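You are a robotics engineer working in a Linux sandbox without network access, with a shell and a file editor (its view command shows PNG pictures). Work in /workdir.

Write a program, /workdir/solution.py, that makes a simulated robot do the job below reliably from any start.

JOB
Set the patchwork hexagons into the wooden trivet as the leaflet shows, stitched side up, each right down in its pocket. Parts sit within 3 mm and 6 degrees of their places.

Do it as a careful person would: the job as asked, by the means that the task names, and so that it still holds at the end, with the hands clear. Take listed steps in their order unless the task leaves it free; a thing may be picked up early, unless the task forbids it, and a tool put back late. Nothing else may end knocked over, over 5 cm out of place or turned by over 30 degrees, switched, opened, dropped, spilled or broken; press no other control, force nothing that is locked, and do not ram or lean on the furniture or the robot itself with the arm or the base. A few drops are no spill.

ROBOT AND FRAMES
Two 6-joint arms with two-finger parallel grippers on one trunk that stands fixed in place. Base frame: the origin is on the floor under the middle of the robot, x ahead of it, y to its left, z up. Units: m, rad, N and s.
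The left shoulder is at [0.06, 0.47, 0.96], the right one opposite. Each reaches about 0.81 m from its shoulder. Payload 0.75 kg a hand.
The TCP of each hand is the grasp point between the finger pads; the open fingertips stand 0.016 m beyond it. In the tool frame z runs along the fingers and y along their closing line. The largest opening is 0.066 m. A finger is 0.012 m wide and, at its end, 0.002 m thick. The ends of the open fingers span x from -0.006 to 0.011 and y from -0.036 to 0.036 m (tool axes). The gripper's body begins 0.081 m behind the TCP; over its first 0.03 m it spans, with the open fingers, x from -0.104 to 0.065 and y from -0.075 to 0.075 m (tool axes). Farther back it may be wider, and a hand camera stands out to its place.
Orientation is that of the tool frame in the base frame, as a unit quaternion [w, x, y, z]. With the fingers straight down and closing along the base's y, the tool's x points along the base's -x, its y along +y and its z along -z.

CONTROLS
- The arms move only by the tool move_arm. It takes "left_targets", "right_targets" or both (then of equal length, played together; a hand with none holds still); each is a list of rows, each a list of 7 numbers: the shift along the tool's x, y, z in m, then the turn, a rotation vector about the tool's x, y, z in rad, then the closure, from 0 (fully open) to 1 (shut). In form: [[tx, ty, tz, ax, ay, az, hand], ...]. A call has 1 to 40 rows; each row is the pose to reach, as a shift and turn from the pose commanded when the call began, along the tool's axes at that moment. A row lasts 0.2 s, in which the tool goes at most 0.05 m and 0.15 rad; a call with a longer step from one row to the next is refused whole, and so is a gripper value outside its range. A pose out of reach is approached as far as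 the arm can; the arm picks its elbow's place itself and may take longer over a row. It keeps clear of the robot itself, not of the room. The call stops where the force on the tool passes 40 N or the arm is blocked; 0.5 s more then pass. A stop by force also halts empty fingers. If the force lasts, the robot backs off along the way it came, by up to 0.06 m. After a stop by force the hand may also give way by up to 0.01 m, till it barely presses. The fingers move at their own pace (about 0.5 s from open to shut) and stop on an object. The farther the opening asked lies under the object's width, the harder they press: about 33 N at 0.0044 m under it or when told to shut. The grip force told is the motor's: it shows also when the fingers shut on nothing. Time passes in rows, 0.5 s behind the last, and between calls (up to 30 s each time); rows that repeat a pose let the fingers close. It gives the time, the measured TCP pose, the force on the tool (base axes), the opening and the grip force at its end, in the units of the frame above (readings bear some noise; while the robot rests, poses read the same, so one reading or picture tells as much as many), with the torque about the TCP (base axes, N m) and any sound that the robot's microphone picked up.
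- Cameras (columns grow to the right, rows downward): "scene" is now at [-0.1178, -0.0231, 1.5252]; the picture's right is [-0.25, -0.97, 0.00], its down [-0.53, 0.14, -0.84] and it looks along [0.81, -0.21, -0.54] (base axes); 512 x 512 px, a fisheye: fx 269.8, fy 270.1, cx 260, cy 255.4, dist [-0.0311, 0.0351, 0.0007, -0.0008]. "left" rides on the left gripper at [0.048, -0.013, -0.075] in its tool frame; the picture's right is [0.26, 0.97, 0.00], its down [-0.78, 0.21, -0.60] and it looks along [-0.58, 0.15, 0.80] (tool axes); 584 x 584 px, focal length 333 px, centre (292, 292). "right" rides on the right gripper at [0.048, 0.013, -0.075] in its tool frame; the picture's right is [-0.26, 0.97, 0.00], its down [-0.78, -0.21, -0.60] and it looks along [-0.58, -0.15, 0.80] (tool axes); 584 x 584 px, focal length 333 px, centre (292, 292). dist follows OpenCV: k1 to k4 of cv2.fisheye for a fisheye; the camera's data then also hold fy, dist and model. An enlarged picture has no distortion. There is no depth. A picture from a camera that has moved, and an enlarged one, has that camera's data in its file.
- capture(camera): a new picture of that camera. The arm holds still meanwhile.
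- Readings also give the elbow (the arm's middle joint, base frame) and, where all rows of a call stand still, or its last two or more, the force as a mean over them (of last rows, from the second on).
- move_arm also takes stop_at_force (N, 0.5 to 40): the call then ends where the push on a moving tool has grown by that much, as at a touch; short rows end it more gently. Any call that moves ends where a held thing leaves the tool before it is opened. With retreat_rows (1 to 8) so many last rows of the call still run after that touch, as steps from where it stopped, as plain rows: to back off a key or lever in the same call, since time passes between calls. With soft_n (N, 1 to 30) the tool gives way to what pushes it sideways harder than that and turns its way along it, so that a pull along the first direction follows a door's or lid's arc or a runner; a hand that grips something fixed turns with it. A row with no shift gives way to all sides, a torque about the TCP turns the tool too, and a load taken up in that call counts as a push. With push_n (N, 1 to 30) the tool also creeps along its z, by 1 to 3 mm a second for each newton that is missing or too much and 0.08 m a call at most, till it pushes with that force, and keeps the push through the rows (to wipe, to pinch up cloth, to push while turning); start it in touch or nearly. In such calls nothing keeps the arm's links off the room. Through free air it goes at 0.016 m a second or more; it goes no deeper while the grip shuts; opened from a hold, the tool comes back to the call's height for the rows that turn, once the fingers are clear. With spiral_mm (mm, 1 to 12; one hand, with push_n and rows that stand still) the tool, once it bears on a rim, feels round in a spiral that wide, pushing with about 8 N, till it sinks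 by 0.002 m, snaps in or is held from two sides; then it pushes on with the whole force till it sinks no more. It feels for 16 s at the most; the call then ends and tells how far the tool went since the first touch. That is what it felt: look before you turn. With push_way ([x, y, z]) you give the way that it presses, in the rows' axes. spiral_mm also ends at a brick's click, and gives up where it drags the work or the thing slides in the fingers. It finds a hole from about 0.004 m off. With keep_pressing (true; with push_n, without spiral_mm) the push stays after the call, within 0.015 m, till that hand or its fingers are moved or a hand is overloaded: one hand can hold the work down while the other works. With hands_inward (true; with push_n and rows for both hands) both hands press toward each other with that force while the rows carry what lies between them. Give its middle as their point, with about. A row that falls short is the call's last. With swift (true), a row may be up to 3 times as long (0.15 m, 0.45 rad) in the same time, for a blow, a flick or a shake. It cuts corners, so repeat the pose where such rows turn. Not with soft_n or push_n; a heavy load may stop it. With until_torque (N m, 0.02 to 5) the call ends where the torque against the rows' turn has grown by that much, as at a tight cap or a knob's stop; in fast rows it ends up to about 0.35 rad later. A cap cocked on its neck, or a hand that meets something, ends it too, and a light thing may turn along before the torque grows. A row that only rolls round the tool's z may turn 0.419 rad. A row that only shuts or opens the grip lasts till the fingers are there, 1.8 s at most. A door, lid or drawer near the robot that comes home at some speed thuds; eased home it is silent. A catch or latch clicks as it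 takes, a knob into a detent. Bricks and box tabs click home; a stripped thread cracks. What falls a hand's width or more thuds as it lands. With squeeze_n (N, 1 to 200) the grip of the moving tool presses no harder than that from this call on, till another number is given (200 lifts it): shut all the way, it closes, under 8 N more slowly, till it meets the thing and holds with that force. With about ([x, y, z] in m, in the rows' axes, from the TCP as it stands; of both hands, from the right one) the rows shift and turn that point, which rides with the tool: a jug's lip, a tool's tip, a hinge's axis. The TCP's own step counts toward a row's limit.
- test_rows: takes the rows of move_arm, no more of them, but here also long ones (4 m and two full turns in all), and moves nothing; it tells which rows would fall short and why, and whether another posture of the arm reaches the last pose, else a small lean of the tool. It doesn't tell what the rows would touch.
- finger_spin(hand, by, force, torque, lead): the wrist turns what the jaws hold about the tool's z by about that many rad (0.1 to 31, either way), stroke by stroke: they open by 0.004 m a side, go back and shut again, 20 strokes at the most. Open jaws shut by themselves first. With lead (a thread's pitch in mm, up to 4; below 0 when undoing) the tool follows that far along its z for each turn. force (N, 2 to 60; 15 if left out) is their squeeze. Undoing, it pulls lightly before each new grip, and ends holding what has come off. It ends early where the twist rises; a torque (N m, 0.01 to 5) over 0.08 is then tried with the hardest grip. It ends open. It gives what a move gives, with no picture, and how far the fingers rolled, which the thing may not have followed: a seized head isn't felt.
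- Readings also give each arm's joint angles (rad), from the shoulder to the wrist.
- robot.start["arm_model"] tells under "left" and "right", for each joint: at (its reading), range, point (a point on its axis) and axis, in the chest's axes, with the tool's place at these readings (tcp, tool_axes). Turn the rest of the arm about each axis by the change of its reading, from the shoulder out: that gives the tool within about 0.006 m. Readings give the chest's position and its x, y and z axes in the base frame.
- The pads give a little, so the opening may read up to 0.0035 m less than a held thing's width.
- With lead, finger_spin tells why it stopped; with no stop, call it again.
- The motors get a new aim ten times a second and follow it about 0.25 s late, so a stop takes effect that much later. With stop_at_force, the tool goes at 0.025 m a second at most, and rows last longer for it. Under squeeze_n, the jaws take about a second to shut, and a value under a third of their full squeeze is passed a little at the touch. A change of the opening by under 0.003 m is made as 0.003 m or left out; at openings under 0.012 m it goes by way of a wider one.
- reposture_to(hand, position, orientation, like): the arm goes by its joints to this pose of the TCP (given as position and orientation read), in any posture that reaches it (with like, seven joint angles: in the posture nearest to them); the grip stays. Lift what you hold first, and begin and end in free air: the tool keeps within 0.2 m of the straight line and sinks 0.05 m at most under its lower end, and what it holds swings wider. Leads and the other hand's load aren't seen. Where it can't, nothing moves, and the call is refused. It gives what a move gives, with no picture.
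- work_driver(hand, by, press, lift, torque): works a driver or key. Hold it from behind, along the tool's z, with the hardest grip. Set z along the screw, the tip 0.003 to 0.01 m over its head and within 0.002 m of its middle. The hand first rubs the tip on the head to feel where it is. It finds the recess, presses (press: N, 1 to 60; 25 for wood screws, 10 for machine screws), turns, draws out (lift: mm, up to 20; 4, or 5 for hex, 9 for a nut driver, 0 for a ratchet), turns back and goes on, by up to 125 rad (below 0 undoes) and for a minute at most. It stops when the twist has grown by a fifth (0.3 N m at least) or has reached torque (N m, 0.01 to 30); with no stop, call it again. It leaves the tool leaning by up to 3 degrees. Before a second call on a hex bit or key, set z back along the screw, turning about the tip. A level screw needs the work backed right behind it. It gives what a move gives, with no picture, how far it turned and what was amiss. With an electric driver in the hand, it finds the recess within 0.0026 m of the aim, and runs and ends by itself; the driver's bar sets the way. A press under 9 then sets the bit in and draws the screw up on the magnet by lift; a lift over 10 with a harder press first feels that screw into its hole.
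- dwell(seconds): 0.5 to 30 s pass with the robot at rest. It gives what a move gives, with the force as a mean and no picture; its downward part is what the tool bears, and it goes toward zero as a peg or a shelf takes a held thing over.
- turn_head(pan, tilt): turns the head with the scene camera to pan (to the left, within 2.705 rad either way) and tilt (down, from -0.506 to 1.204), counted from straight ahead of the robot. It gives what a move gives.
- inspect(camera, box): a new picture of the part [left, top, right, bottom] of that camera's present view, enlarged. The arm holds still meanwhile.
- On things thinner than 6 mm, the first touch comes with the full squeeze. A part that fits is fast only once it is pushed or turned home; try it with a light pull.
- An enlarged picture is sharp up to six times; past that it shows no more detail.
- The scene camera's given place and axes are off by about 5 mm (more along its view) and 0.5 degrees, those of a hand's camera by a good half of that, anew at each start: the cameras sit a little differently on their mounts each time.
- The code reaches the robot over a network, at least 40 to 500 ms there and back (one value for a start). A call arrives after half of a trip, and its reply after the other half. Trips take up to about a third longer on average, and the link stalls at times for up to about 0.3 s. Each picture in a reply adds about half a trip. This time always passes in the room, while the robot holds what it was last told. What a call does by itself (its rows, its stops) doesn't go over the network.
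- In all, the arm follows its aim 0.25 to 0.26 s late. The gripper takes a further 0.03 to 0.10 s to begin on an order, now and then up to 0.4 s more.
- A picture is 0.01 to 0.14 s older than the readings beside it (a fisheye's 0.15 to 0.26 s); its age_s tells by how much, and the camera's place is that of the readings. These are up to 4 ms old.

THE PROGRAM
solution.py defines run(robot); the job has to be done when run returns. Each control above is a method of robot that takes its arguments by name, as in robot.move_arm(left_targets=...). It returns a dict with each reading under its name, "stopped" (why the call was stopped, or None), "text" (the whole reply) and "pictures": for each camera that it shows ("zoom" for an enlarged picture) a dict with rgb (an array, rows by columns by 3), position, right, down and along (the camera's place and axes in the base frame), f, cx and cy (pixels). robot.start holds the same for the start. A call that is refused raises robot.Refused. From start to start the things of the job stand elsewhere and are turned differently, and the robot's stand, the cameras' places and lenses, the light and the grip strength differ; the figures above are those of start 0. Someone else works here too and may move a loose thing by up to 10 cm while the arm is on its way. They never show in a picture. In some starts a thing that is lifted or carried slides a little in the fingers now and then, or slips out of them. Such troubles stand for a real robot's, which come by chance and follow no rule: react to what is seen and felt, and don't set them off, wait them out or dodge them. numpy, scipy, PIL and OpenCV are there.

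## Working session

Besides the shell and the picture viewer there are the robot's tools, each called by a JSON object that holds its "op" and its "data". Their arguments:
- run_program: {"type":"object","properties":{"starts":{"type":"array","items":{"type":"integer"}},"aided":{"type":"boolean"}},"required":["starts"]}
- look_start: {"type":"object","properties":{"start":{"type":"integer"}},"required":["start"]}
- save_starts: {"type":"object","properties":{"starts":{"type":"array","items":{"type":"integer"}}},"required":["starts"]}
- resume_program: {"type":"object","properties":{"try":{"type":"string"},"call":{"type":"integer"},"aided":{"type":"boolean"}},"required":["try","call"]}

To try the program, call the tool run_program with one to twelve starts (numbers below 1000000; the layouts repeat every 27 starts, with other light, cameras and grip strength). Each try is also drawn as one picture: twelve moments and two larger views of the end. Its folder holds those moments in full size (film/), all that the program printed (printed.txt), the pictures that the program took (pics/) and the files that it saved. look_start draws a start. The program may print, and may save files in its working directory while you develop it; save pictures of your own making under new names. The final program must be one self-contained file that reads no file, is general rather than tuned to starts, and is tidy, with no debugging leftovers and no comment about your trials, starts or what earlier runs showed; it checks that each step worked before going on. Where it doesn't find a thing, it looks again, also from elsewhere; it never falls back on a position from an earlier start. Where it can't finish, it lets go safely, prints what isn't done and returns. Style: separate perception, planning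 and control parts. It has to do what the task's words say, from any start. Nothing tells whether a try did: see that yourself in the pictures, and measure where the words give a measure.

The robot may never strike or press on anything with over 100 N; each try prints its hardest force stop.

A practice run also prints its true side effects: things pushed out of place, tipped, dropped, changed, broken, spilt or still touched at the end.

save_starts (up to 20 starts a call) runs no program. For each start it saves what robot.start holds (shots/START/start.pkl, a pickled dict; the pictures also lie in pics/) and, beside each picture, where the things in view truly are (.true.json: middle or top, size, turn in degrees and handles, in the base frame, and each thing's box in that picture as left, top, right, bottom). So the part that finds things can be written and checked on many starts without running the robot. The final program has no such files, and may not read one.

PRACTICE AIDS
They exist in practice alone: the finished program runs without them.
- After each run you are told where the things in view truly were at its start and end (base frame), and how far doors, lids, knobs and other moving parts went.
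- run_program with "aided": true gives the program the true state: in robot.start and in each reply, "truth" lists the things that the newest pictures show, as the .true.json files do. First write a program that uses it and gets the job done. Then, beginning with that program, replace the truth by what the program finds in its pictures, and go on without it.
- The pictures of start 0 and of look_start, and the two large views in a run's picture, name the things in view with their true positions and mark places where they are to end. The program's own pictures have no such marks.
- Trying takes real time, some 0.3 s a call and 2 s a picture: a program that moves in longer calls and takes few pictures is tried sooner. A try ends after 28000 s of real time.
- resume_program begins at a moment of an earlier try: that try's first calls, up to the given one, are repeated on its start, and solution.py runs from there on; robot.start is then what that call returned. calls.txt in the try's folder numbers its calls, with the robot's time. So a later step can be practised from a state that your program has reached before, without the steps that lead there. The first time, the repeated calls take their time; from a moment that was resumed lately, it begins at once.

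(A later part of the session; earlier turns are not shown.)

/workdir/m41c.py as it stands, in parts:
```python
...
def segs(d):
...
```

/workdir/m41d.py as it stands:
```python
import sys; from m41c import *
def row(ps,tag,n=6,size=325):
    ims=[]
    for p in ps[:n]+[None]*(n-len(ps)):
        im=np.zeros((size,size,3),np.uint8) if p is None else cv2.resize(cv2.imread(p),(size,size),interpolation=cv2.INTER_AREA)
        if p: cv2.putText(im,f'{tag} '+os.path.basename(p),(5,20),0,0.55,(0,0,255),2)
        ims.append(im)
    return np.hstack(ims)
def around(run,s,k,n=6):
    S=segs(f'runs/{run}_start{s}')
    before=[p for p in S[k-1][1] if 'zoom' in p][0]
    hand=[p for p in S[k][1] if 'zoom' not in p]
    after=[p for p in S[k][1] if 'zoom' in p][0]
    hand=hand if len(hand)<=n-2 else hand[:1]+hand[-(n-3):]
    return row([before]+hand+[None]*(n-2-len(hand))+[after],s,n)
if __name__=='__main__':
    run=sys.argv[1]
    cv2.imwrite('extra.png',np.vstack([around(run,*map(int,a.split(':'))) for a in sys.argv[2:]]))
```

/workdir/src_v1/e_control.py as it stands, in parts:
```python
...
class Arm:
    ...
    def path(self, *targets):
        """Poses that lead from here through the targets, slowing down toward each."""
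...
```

View /workdir/end044_0.png

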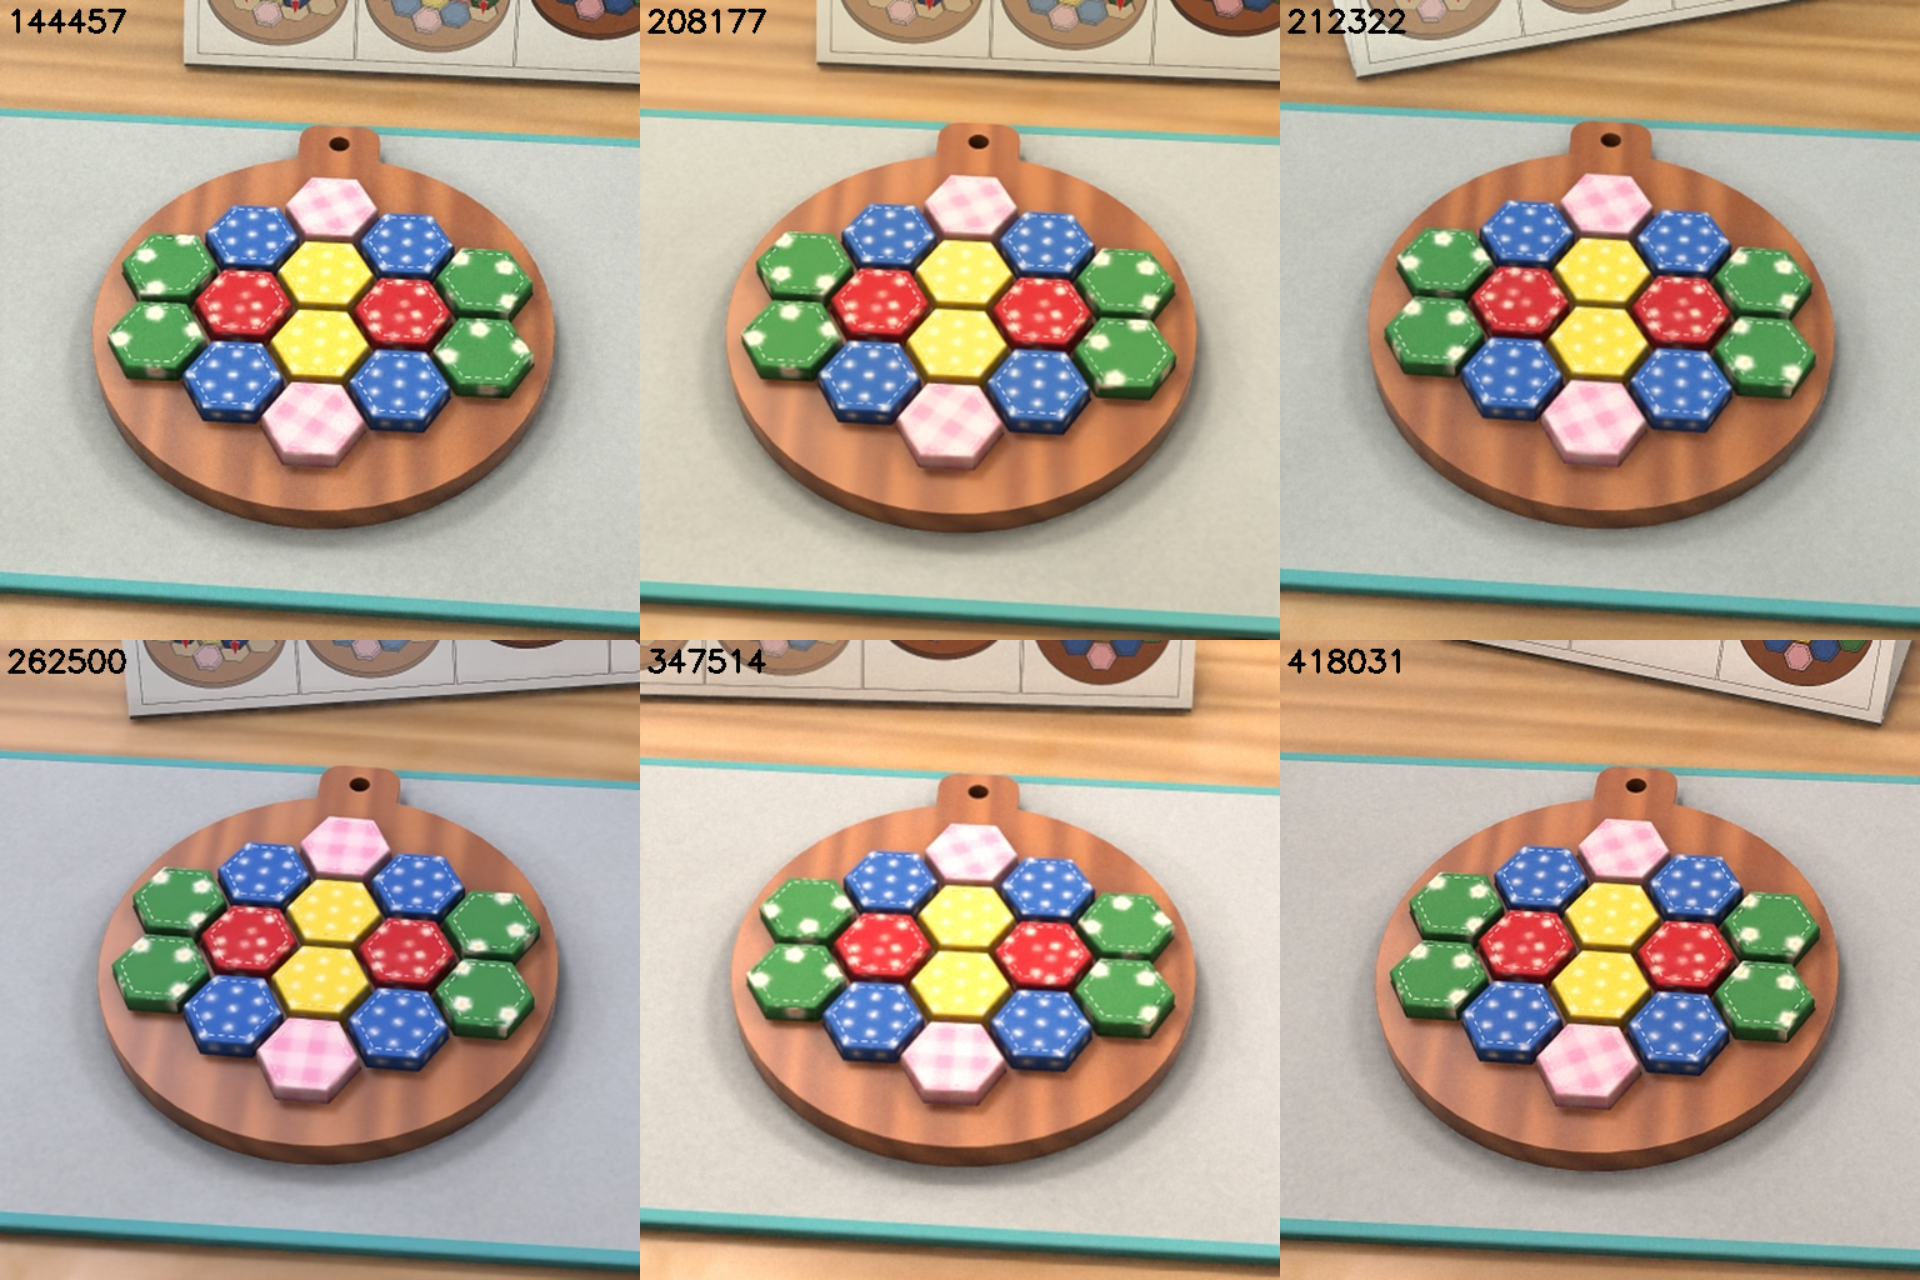

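View /workdir/end044_1.png

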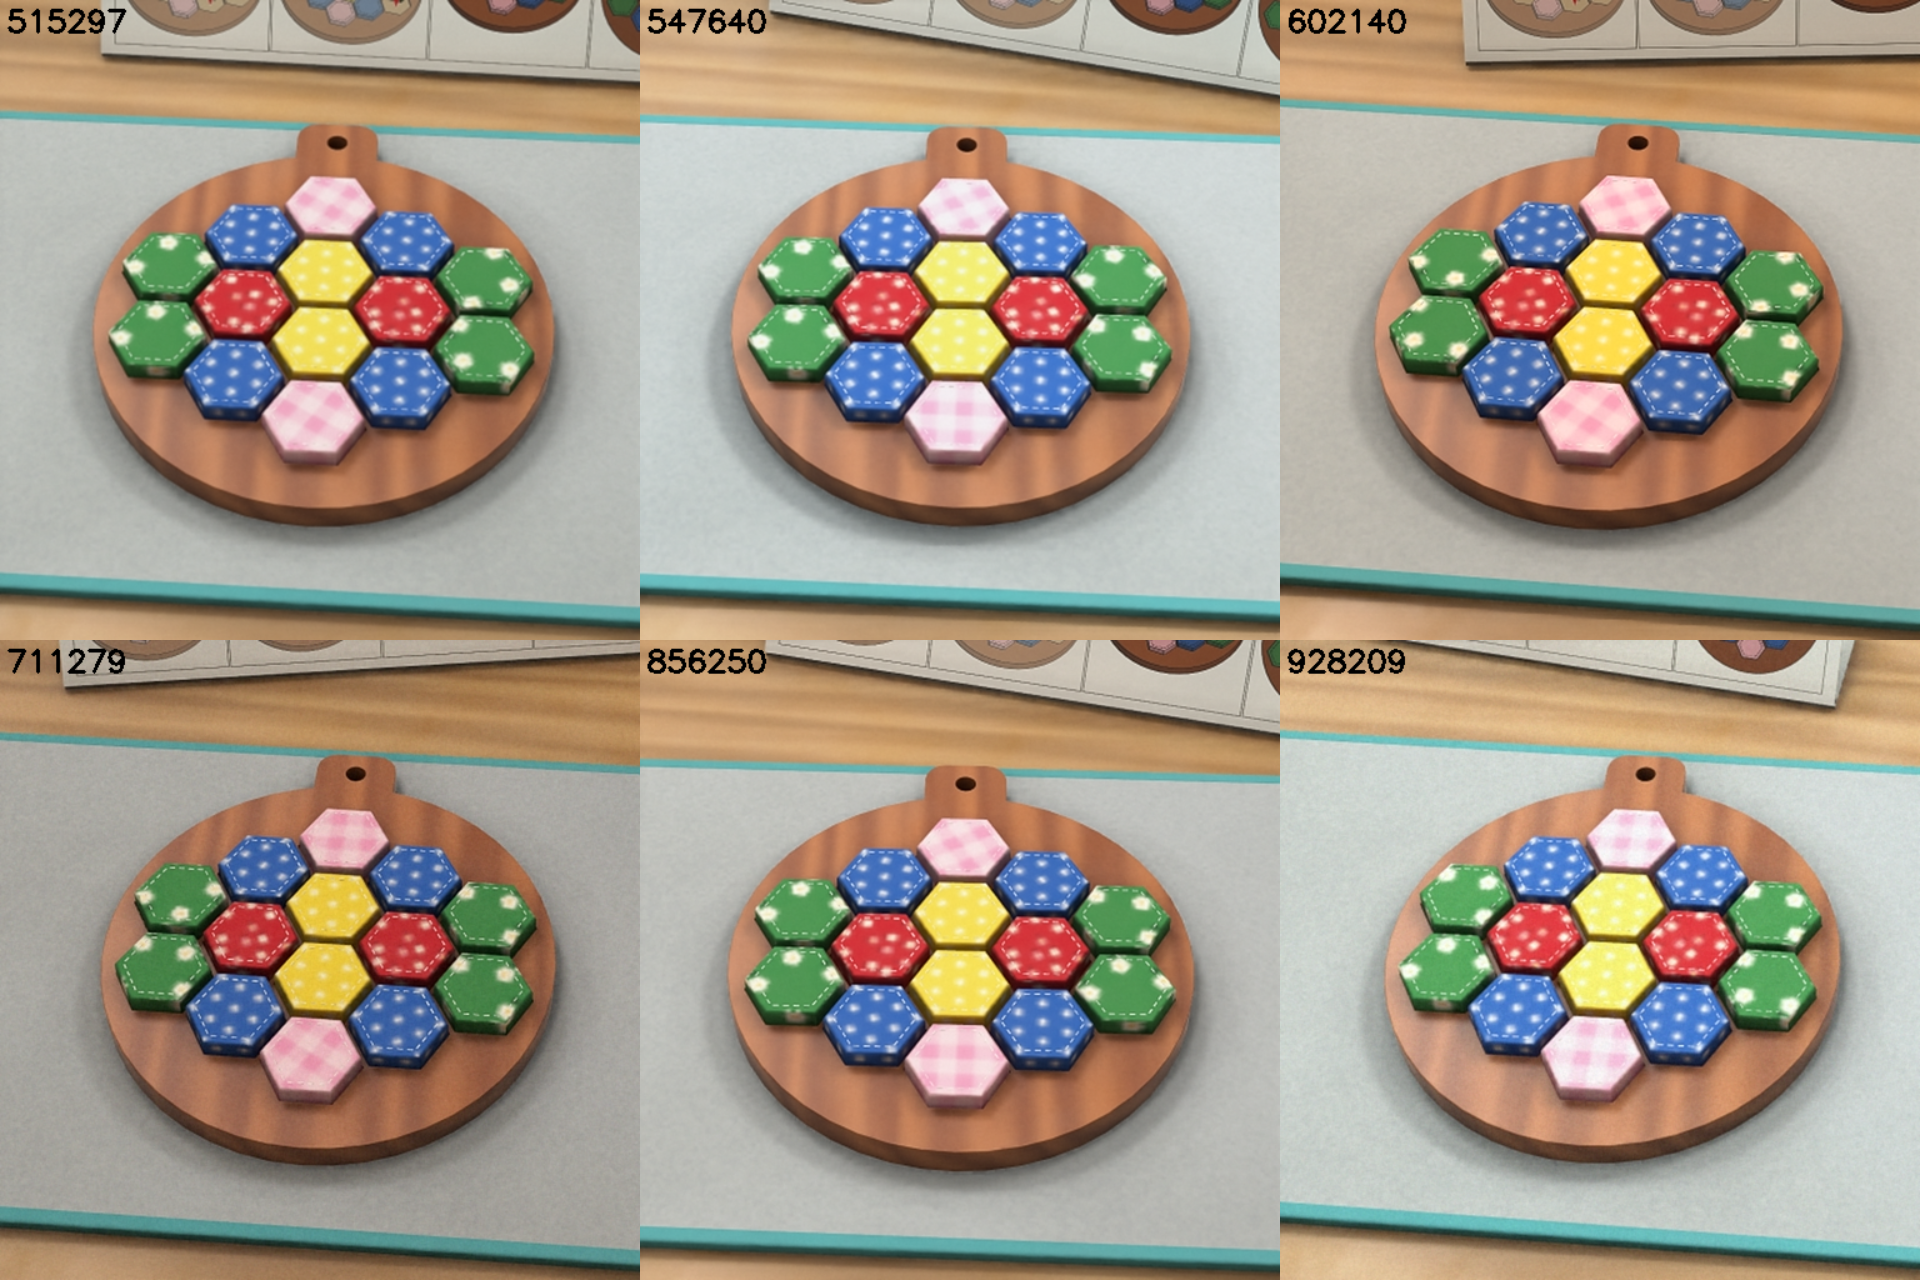

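View /workdir/stitch044.png

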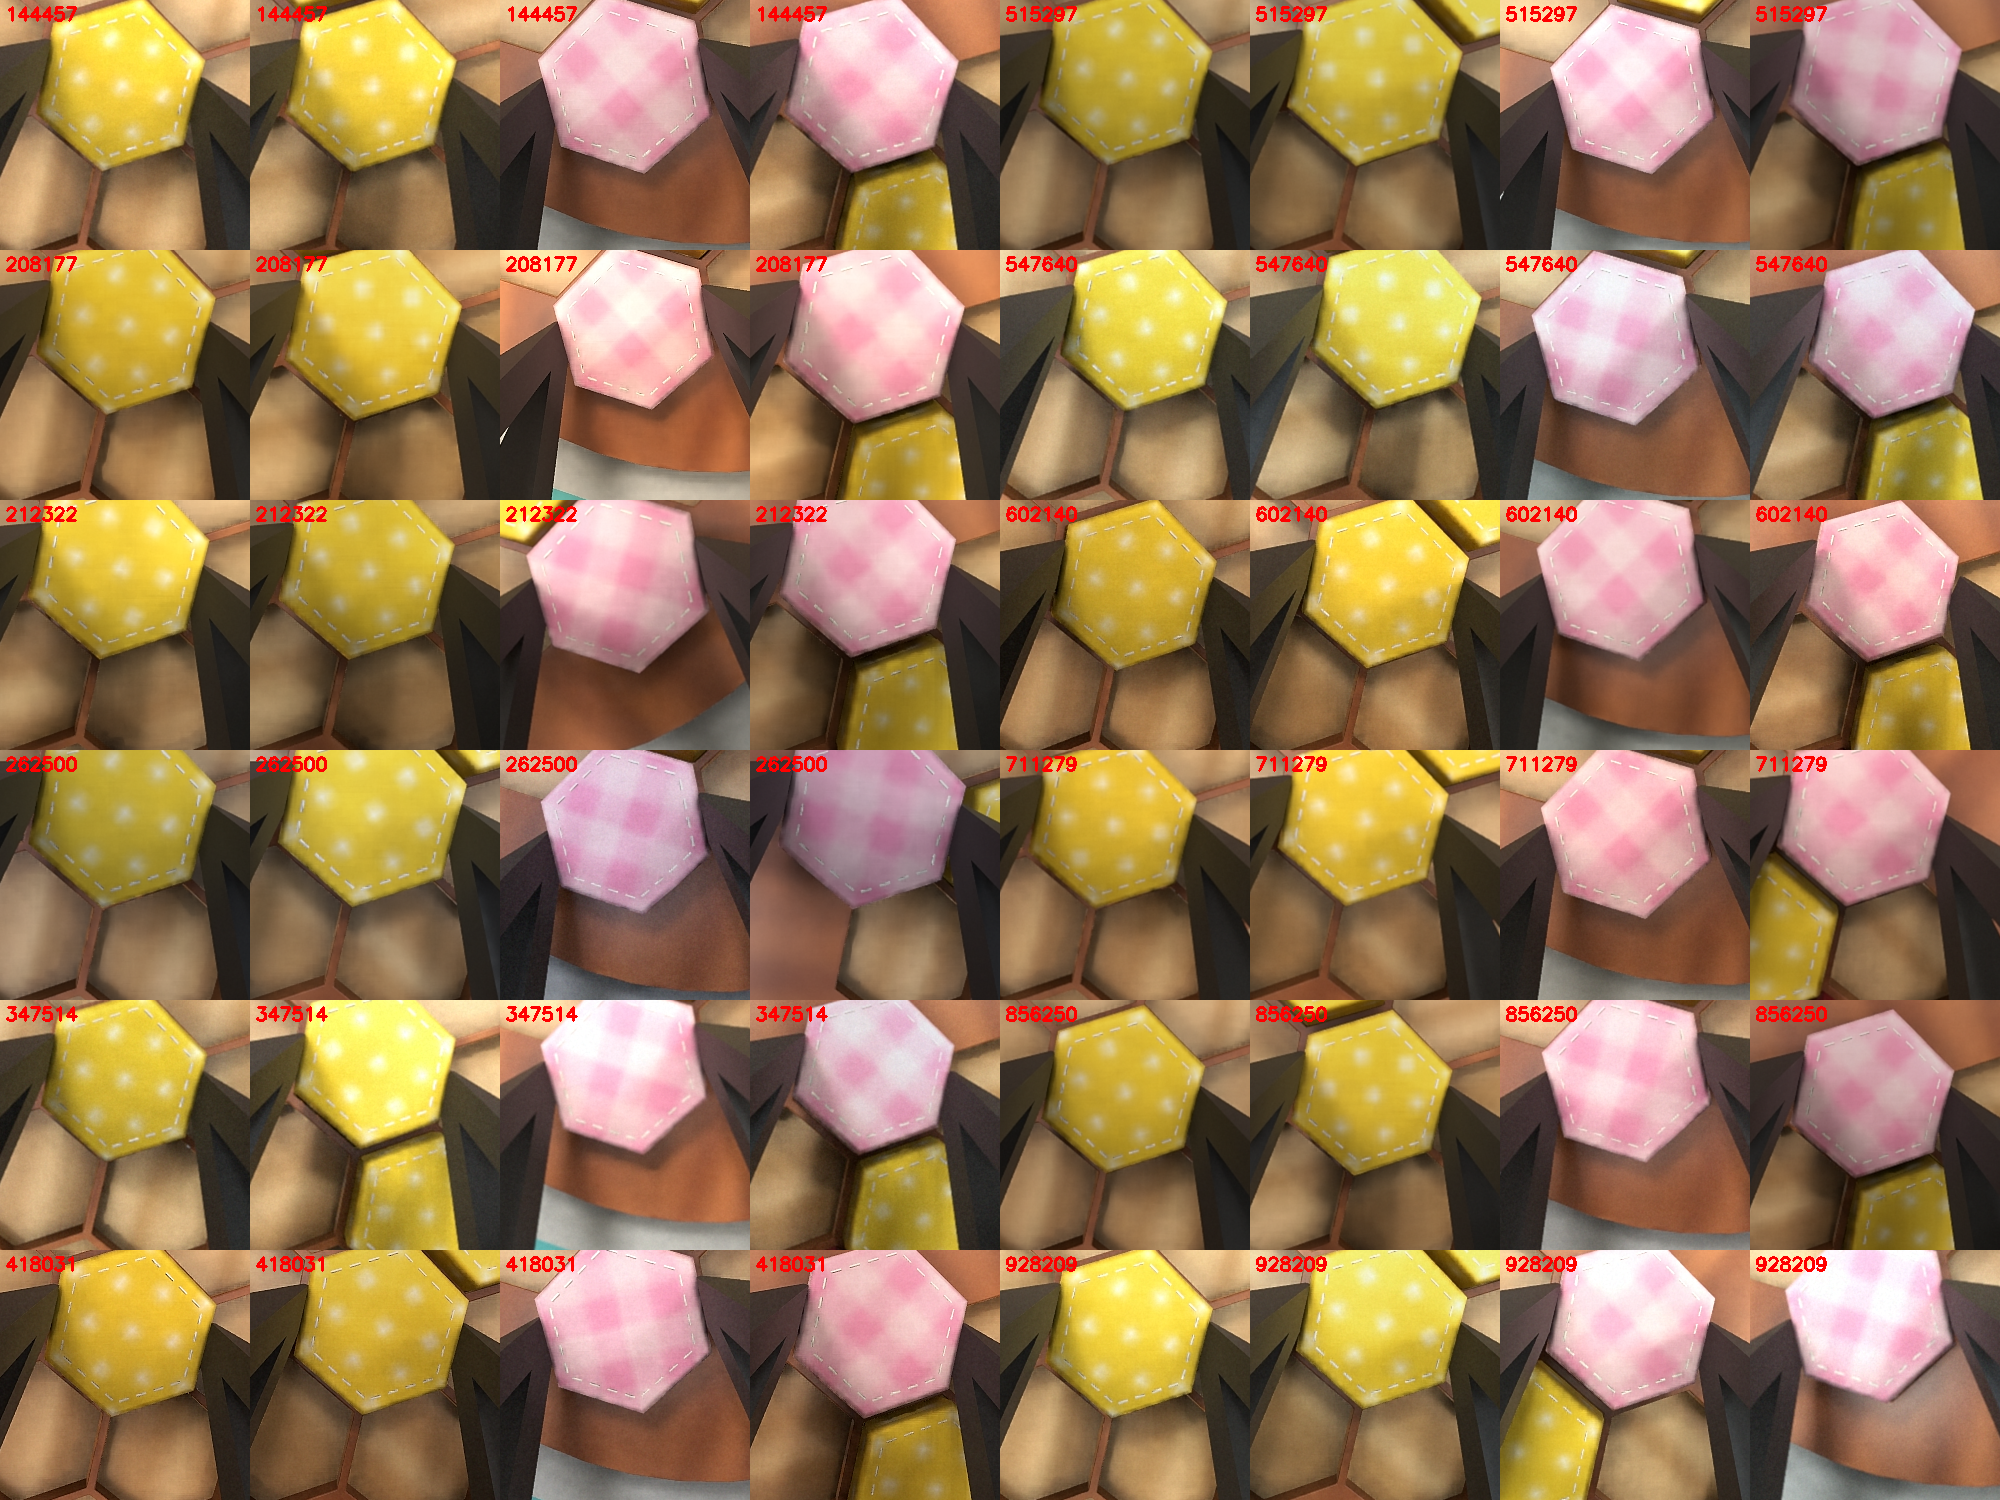

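```bash
cd /workdir && python m41d.py 044 212322:13 711279:9 711279:10 418031:7 856250:5 && cp extra.png extra044.png
```

```text
(no output)
```

View /workdir/extra044.png

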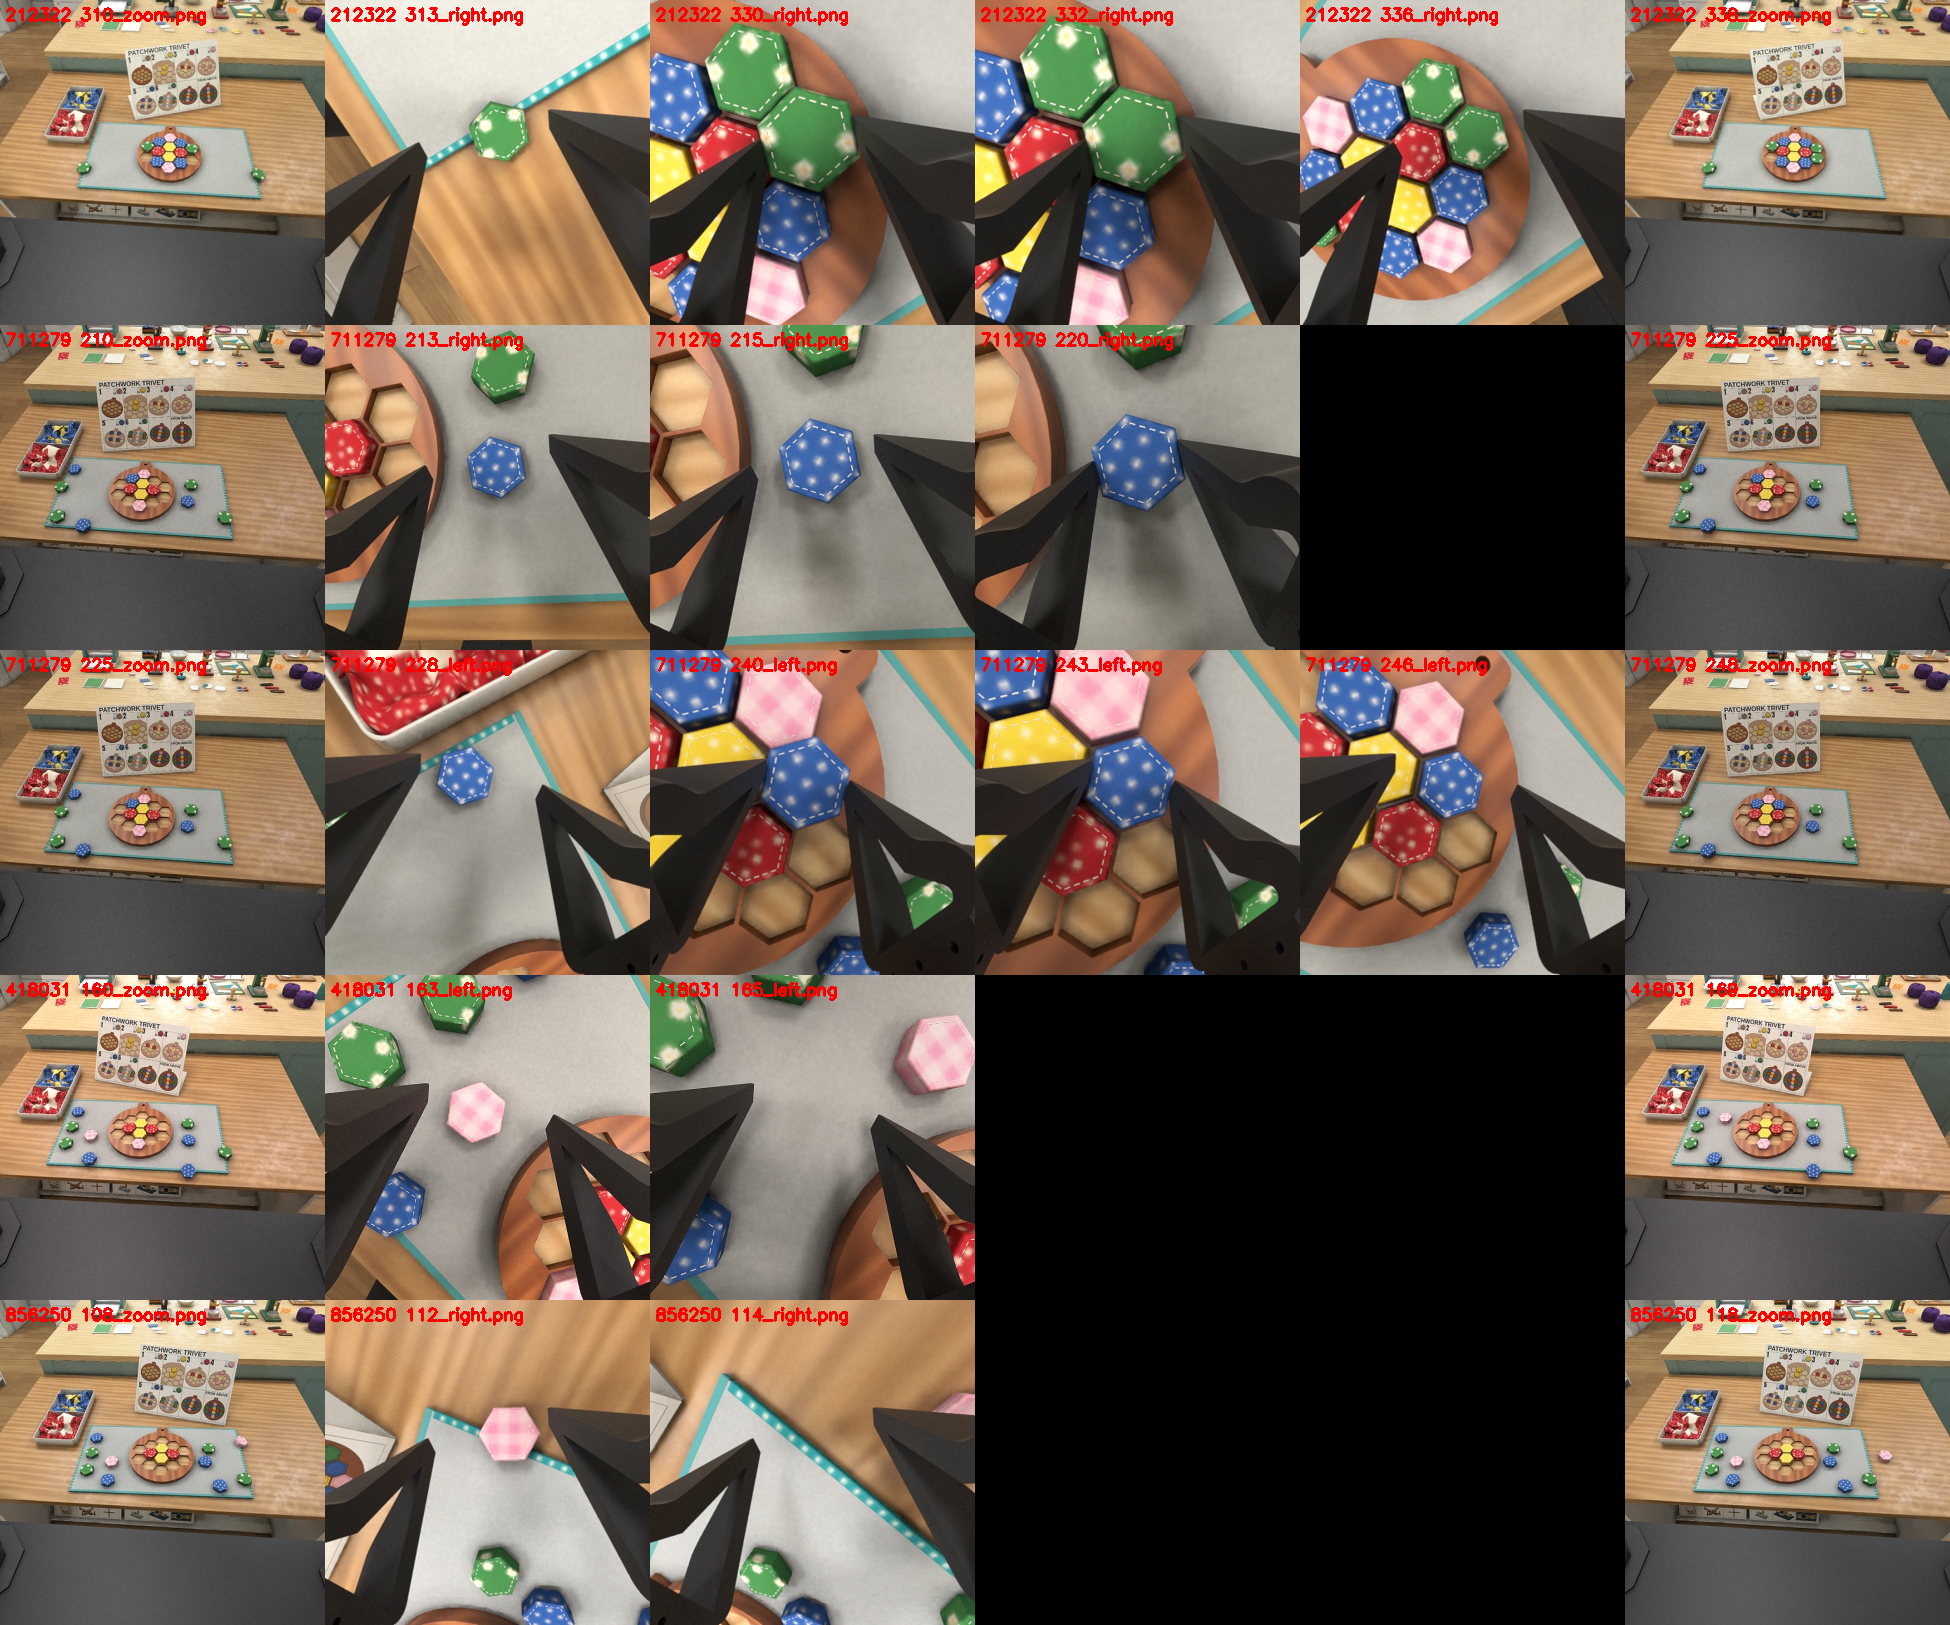

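```bash
cd /workdir && cmp solution.py final_v9.py && cmp solution.py runs/044_start262500/solution.py && echo "unchanged"; python lint.py 2>&1 | tail -5; grep -n "^import\|^from\|open(\|imwrite\|truth\|pickle\|print(" solution.py; grep -n "dwell" -B12 -A8 solution.py | sed -n 1,80p
```

```text
unchanged
undefined set()
6:import itertools
8:import cv2
9:import numpy as np
10:from scipy.spatial.transform import Rotation
1205:                print("Beginning the move anew:", trouble)
1208:        print("Not done. Hexagons not set: " + ", ".join(left) if left else "Done: all hexagons sit in their pockets.")
1042-        steps, joints = [], self.chain.joints(self.aim)
1043-        for number, ahead in enumerate(aims):
1044-            if opening is not None and number >= len(aims) - 2:
1045-                self.closure = float(1 - opening / FULL_OPENING)
1046-            steps += [(aim, self.closure) for aim in self.chain.rows(joints, ahead)]
1047-            joints = ahead
1048-        for first in range(0, len(steps), 40):
1049-            batch = steps[first:first + 40]
1050-            rows = [difference(inverse(self.aim) @ aim, pose()).tolist() + [closure] for aim, closure in batch]
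1051-            reply = self.robot.move_arm(**{self.side + "_targets": rows}, squeeze_n=SQUEEZE)
1052-            self.read(reply)
1053-            if reply["stopped"] or any("out of reach" in key for key in reply):
1054:                self.read(self.robot.dwell(seconds=1))    # fingers that have lost their hexagon take time to shut
1055-                self.aim = self.tool
1056-                return False
1057-            self.aim = batch[-1][0]
1058-        return True
1059-
1060-    def follow(self, path, opening=None, touching=False):
1061-        """Lead the tool through these poses and slacken, or it would creep on. In free air, learn the joints' lag."""
1062-        joints, way, aims = self.chain.joints(self.tool), np.zeros(6), []
```

```bash
cd /workdir && python - <<'E'
from m41c import *
S=segs('runs/044_start711279')
for k in (7,8,9,10): print(k,S[k][0],[os.path.basename(p) for p in S[k][1]])
ims=[]
for k in (8,9):
    for p in [p for p in S[k][1] if 'zoom' in p]:
        im=cv2.resize(cv2.imread(p),(800,800)); cv2.putText(im,os.path.basename(p),(5,25),0,0.8,(0,0,255),2); ims.append(im)
cv2.imwrite('slip.png',np.vstack([np.hstack(ims[:2]),np.hstack(ims[2:])]))
E
sed -n 176,194p runs/044_start711279/calls.txt
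```

```text
7 RcmcmmmcmmcmcmcmmcRII ['166_left.png', '168_left.png', '173_left.png', '176_left.png', '179_left.png', '181_left.png', '184_left.png', '186_zoom.png', '187_zoom.png']
8 RcmcmmmcmmcmcmcmmcRII ['190_left.png', '192_left.png', '196_left.png', '200_left.png', '202_left.png', '204_left.png', '208_left.png', '210_zoom.png', '211_zoom.png']
9 RcmcmmmcmDmRII ['213_right.png', '215_right.png', '220_right.png', '225_zoom.png', '226_zoom.png']
10 RcmcmmmcmmcmcmcmmcRII ['228_left.png', '231_left.png', '235_left.png', '238_left.png', '240_left.png', '243_left.png', '246_left.png', '248_zoom.png', '249_zoom.png']
176 271.4 s reposture_to
177 271.6 s inspect
178 272.7 s inspect
179 276.0 s reposture_to
180 276.1 s capture
181 278.3 s move_arm
182 278.4 s capture
183 280.1 s move_arm
184 281.6 s move_arm
185 283.6 s move_arm
186 283.8 s capture
187 285.9 s move_arm
188 287.6 s dwell
189 289.6 s move_arm
190 292.1 s reposture_to
191 292.3 s inspect
192 293.2 s inspect
193 295.9 s reposture_to
194 296.1 s capture
```

View /workdir/slip.png

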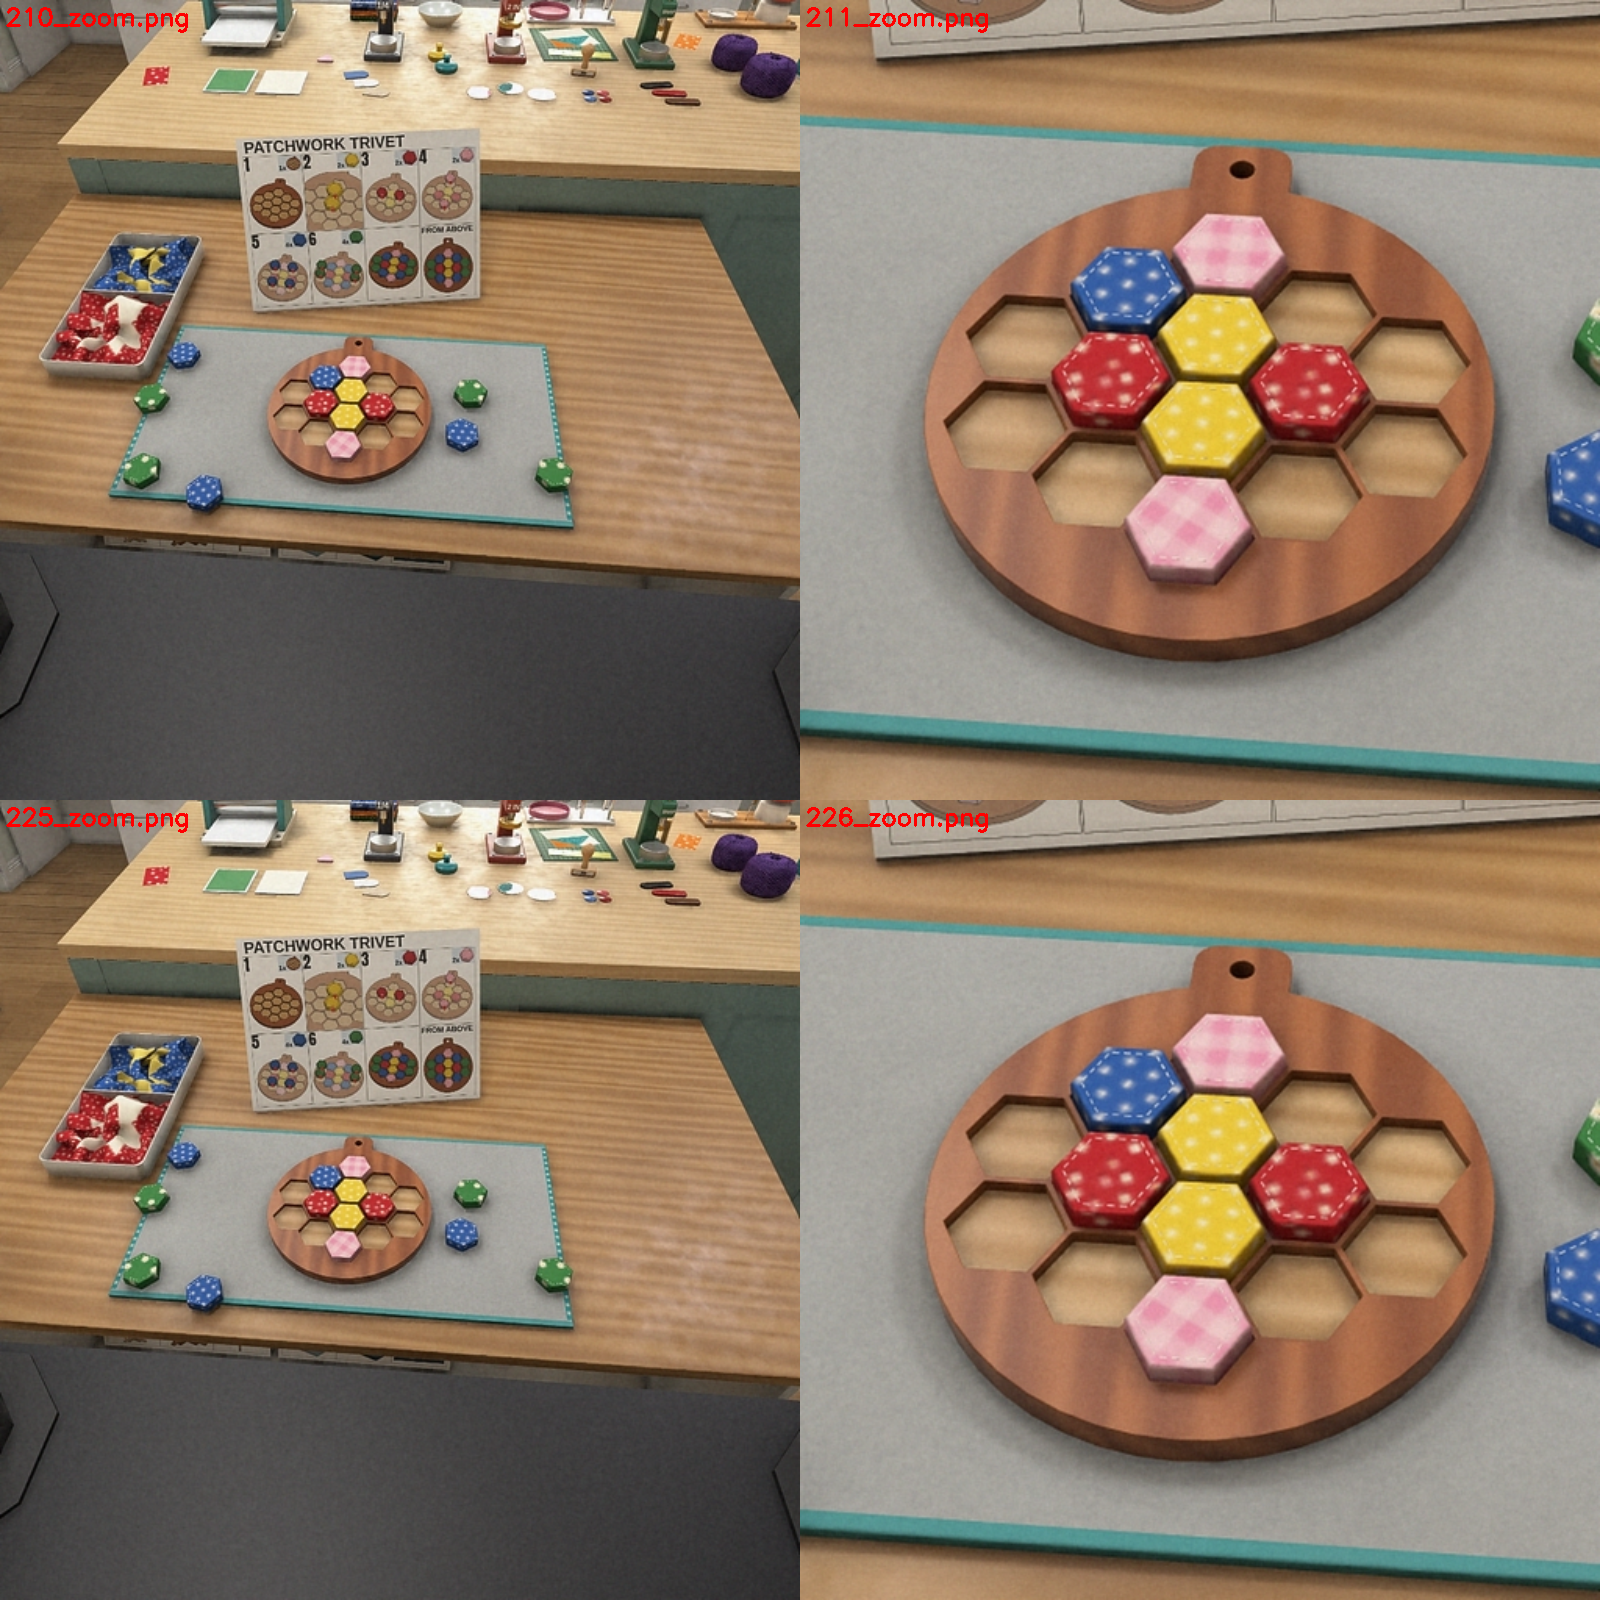

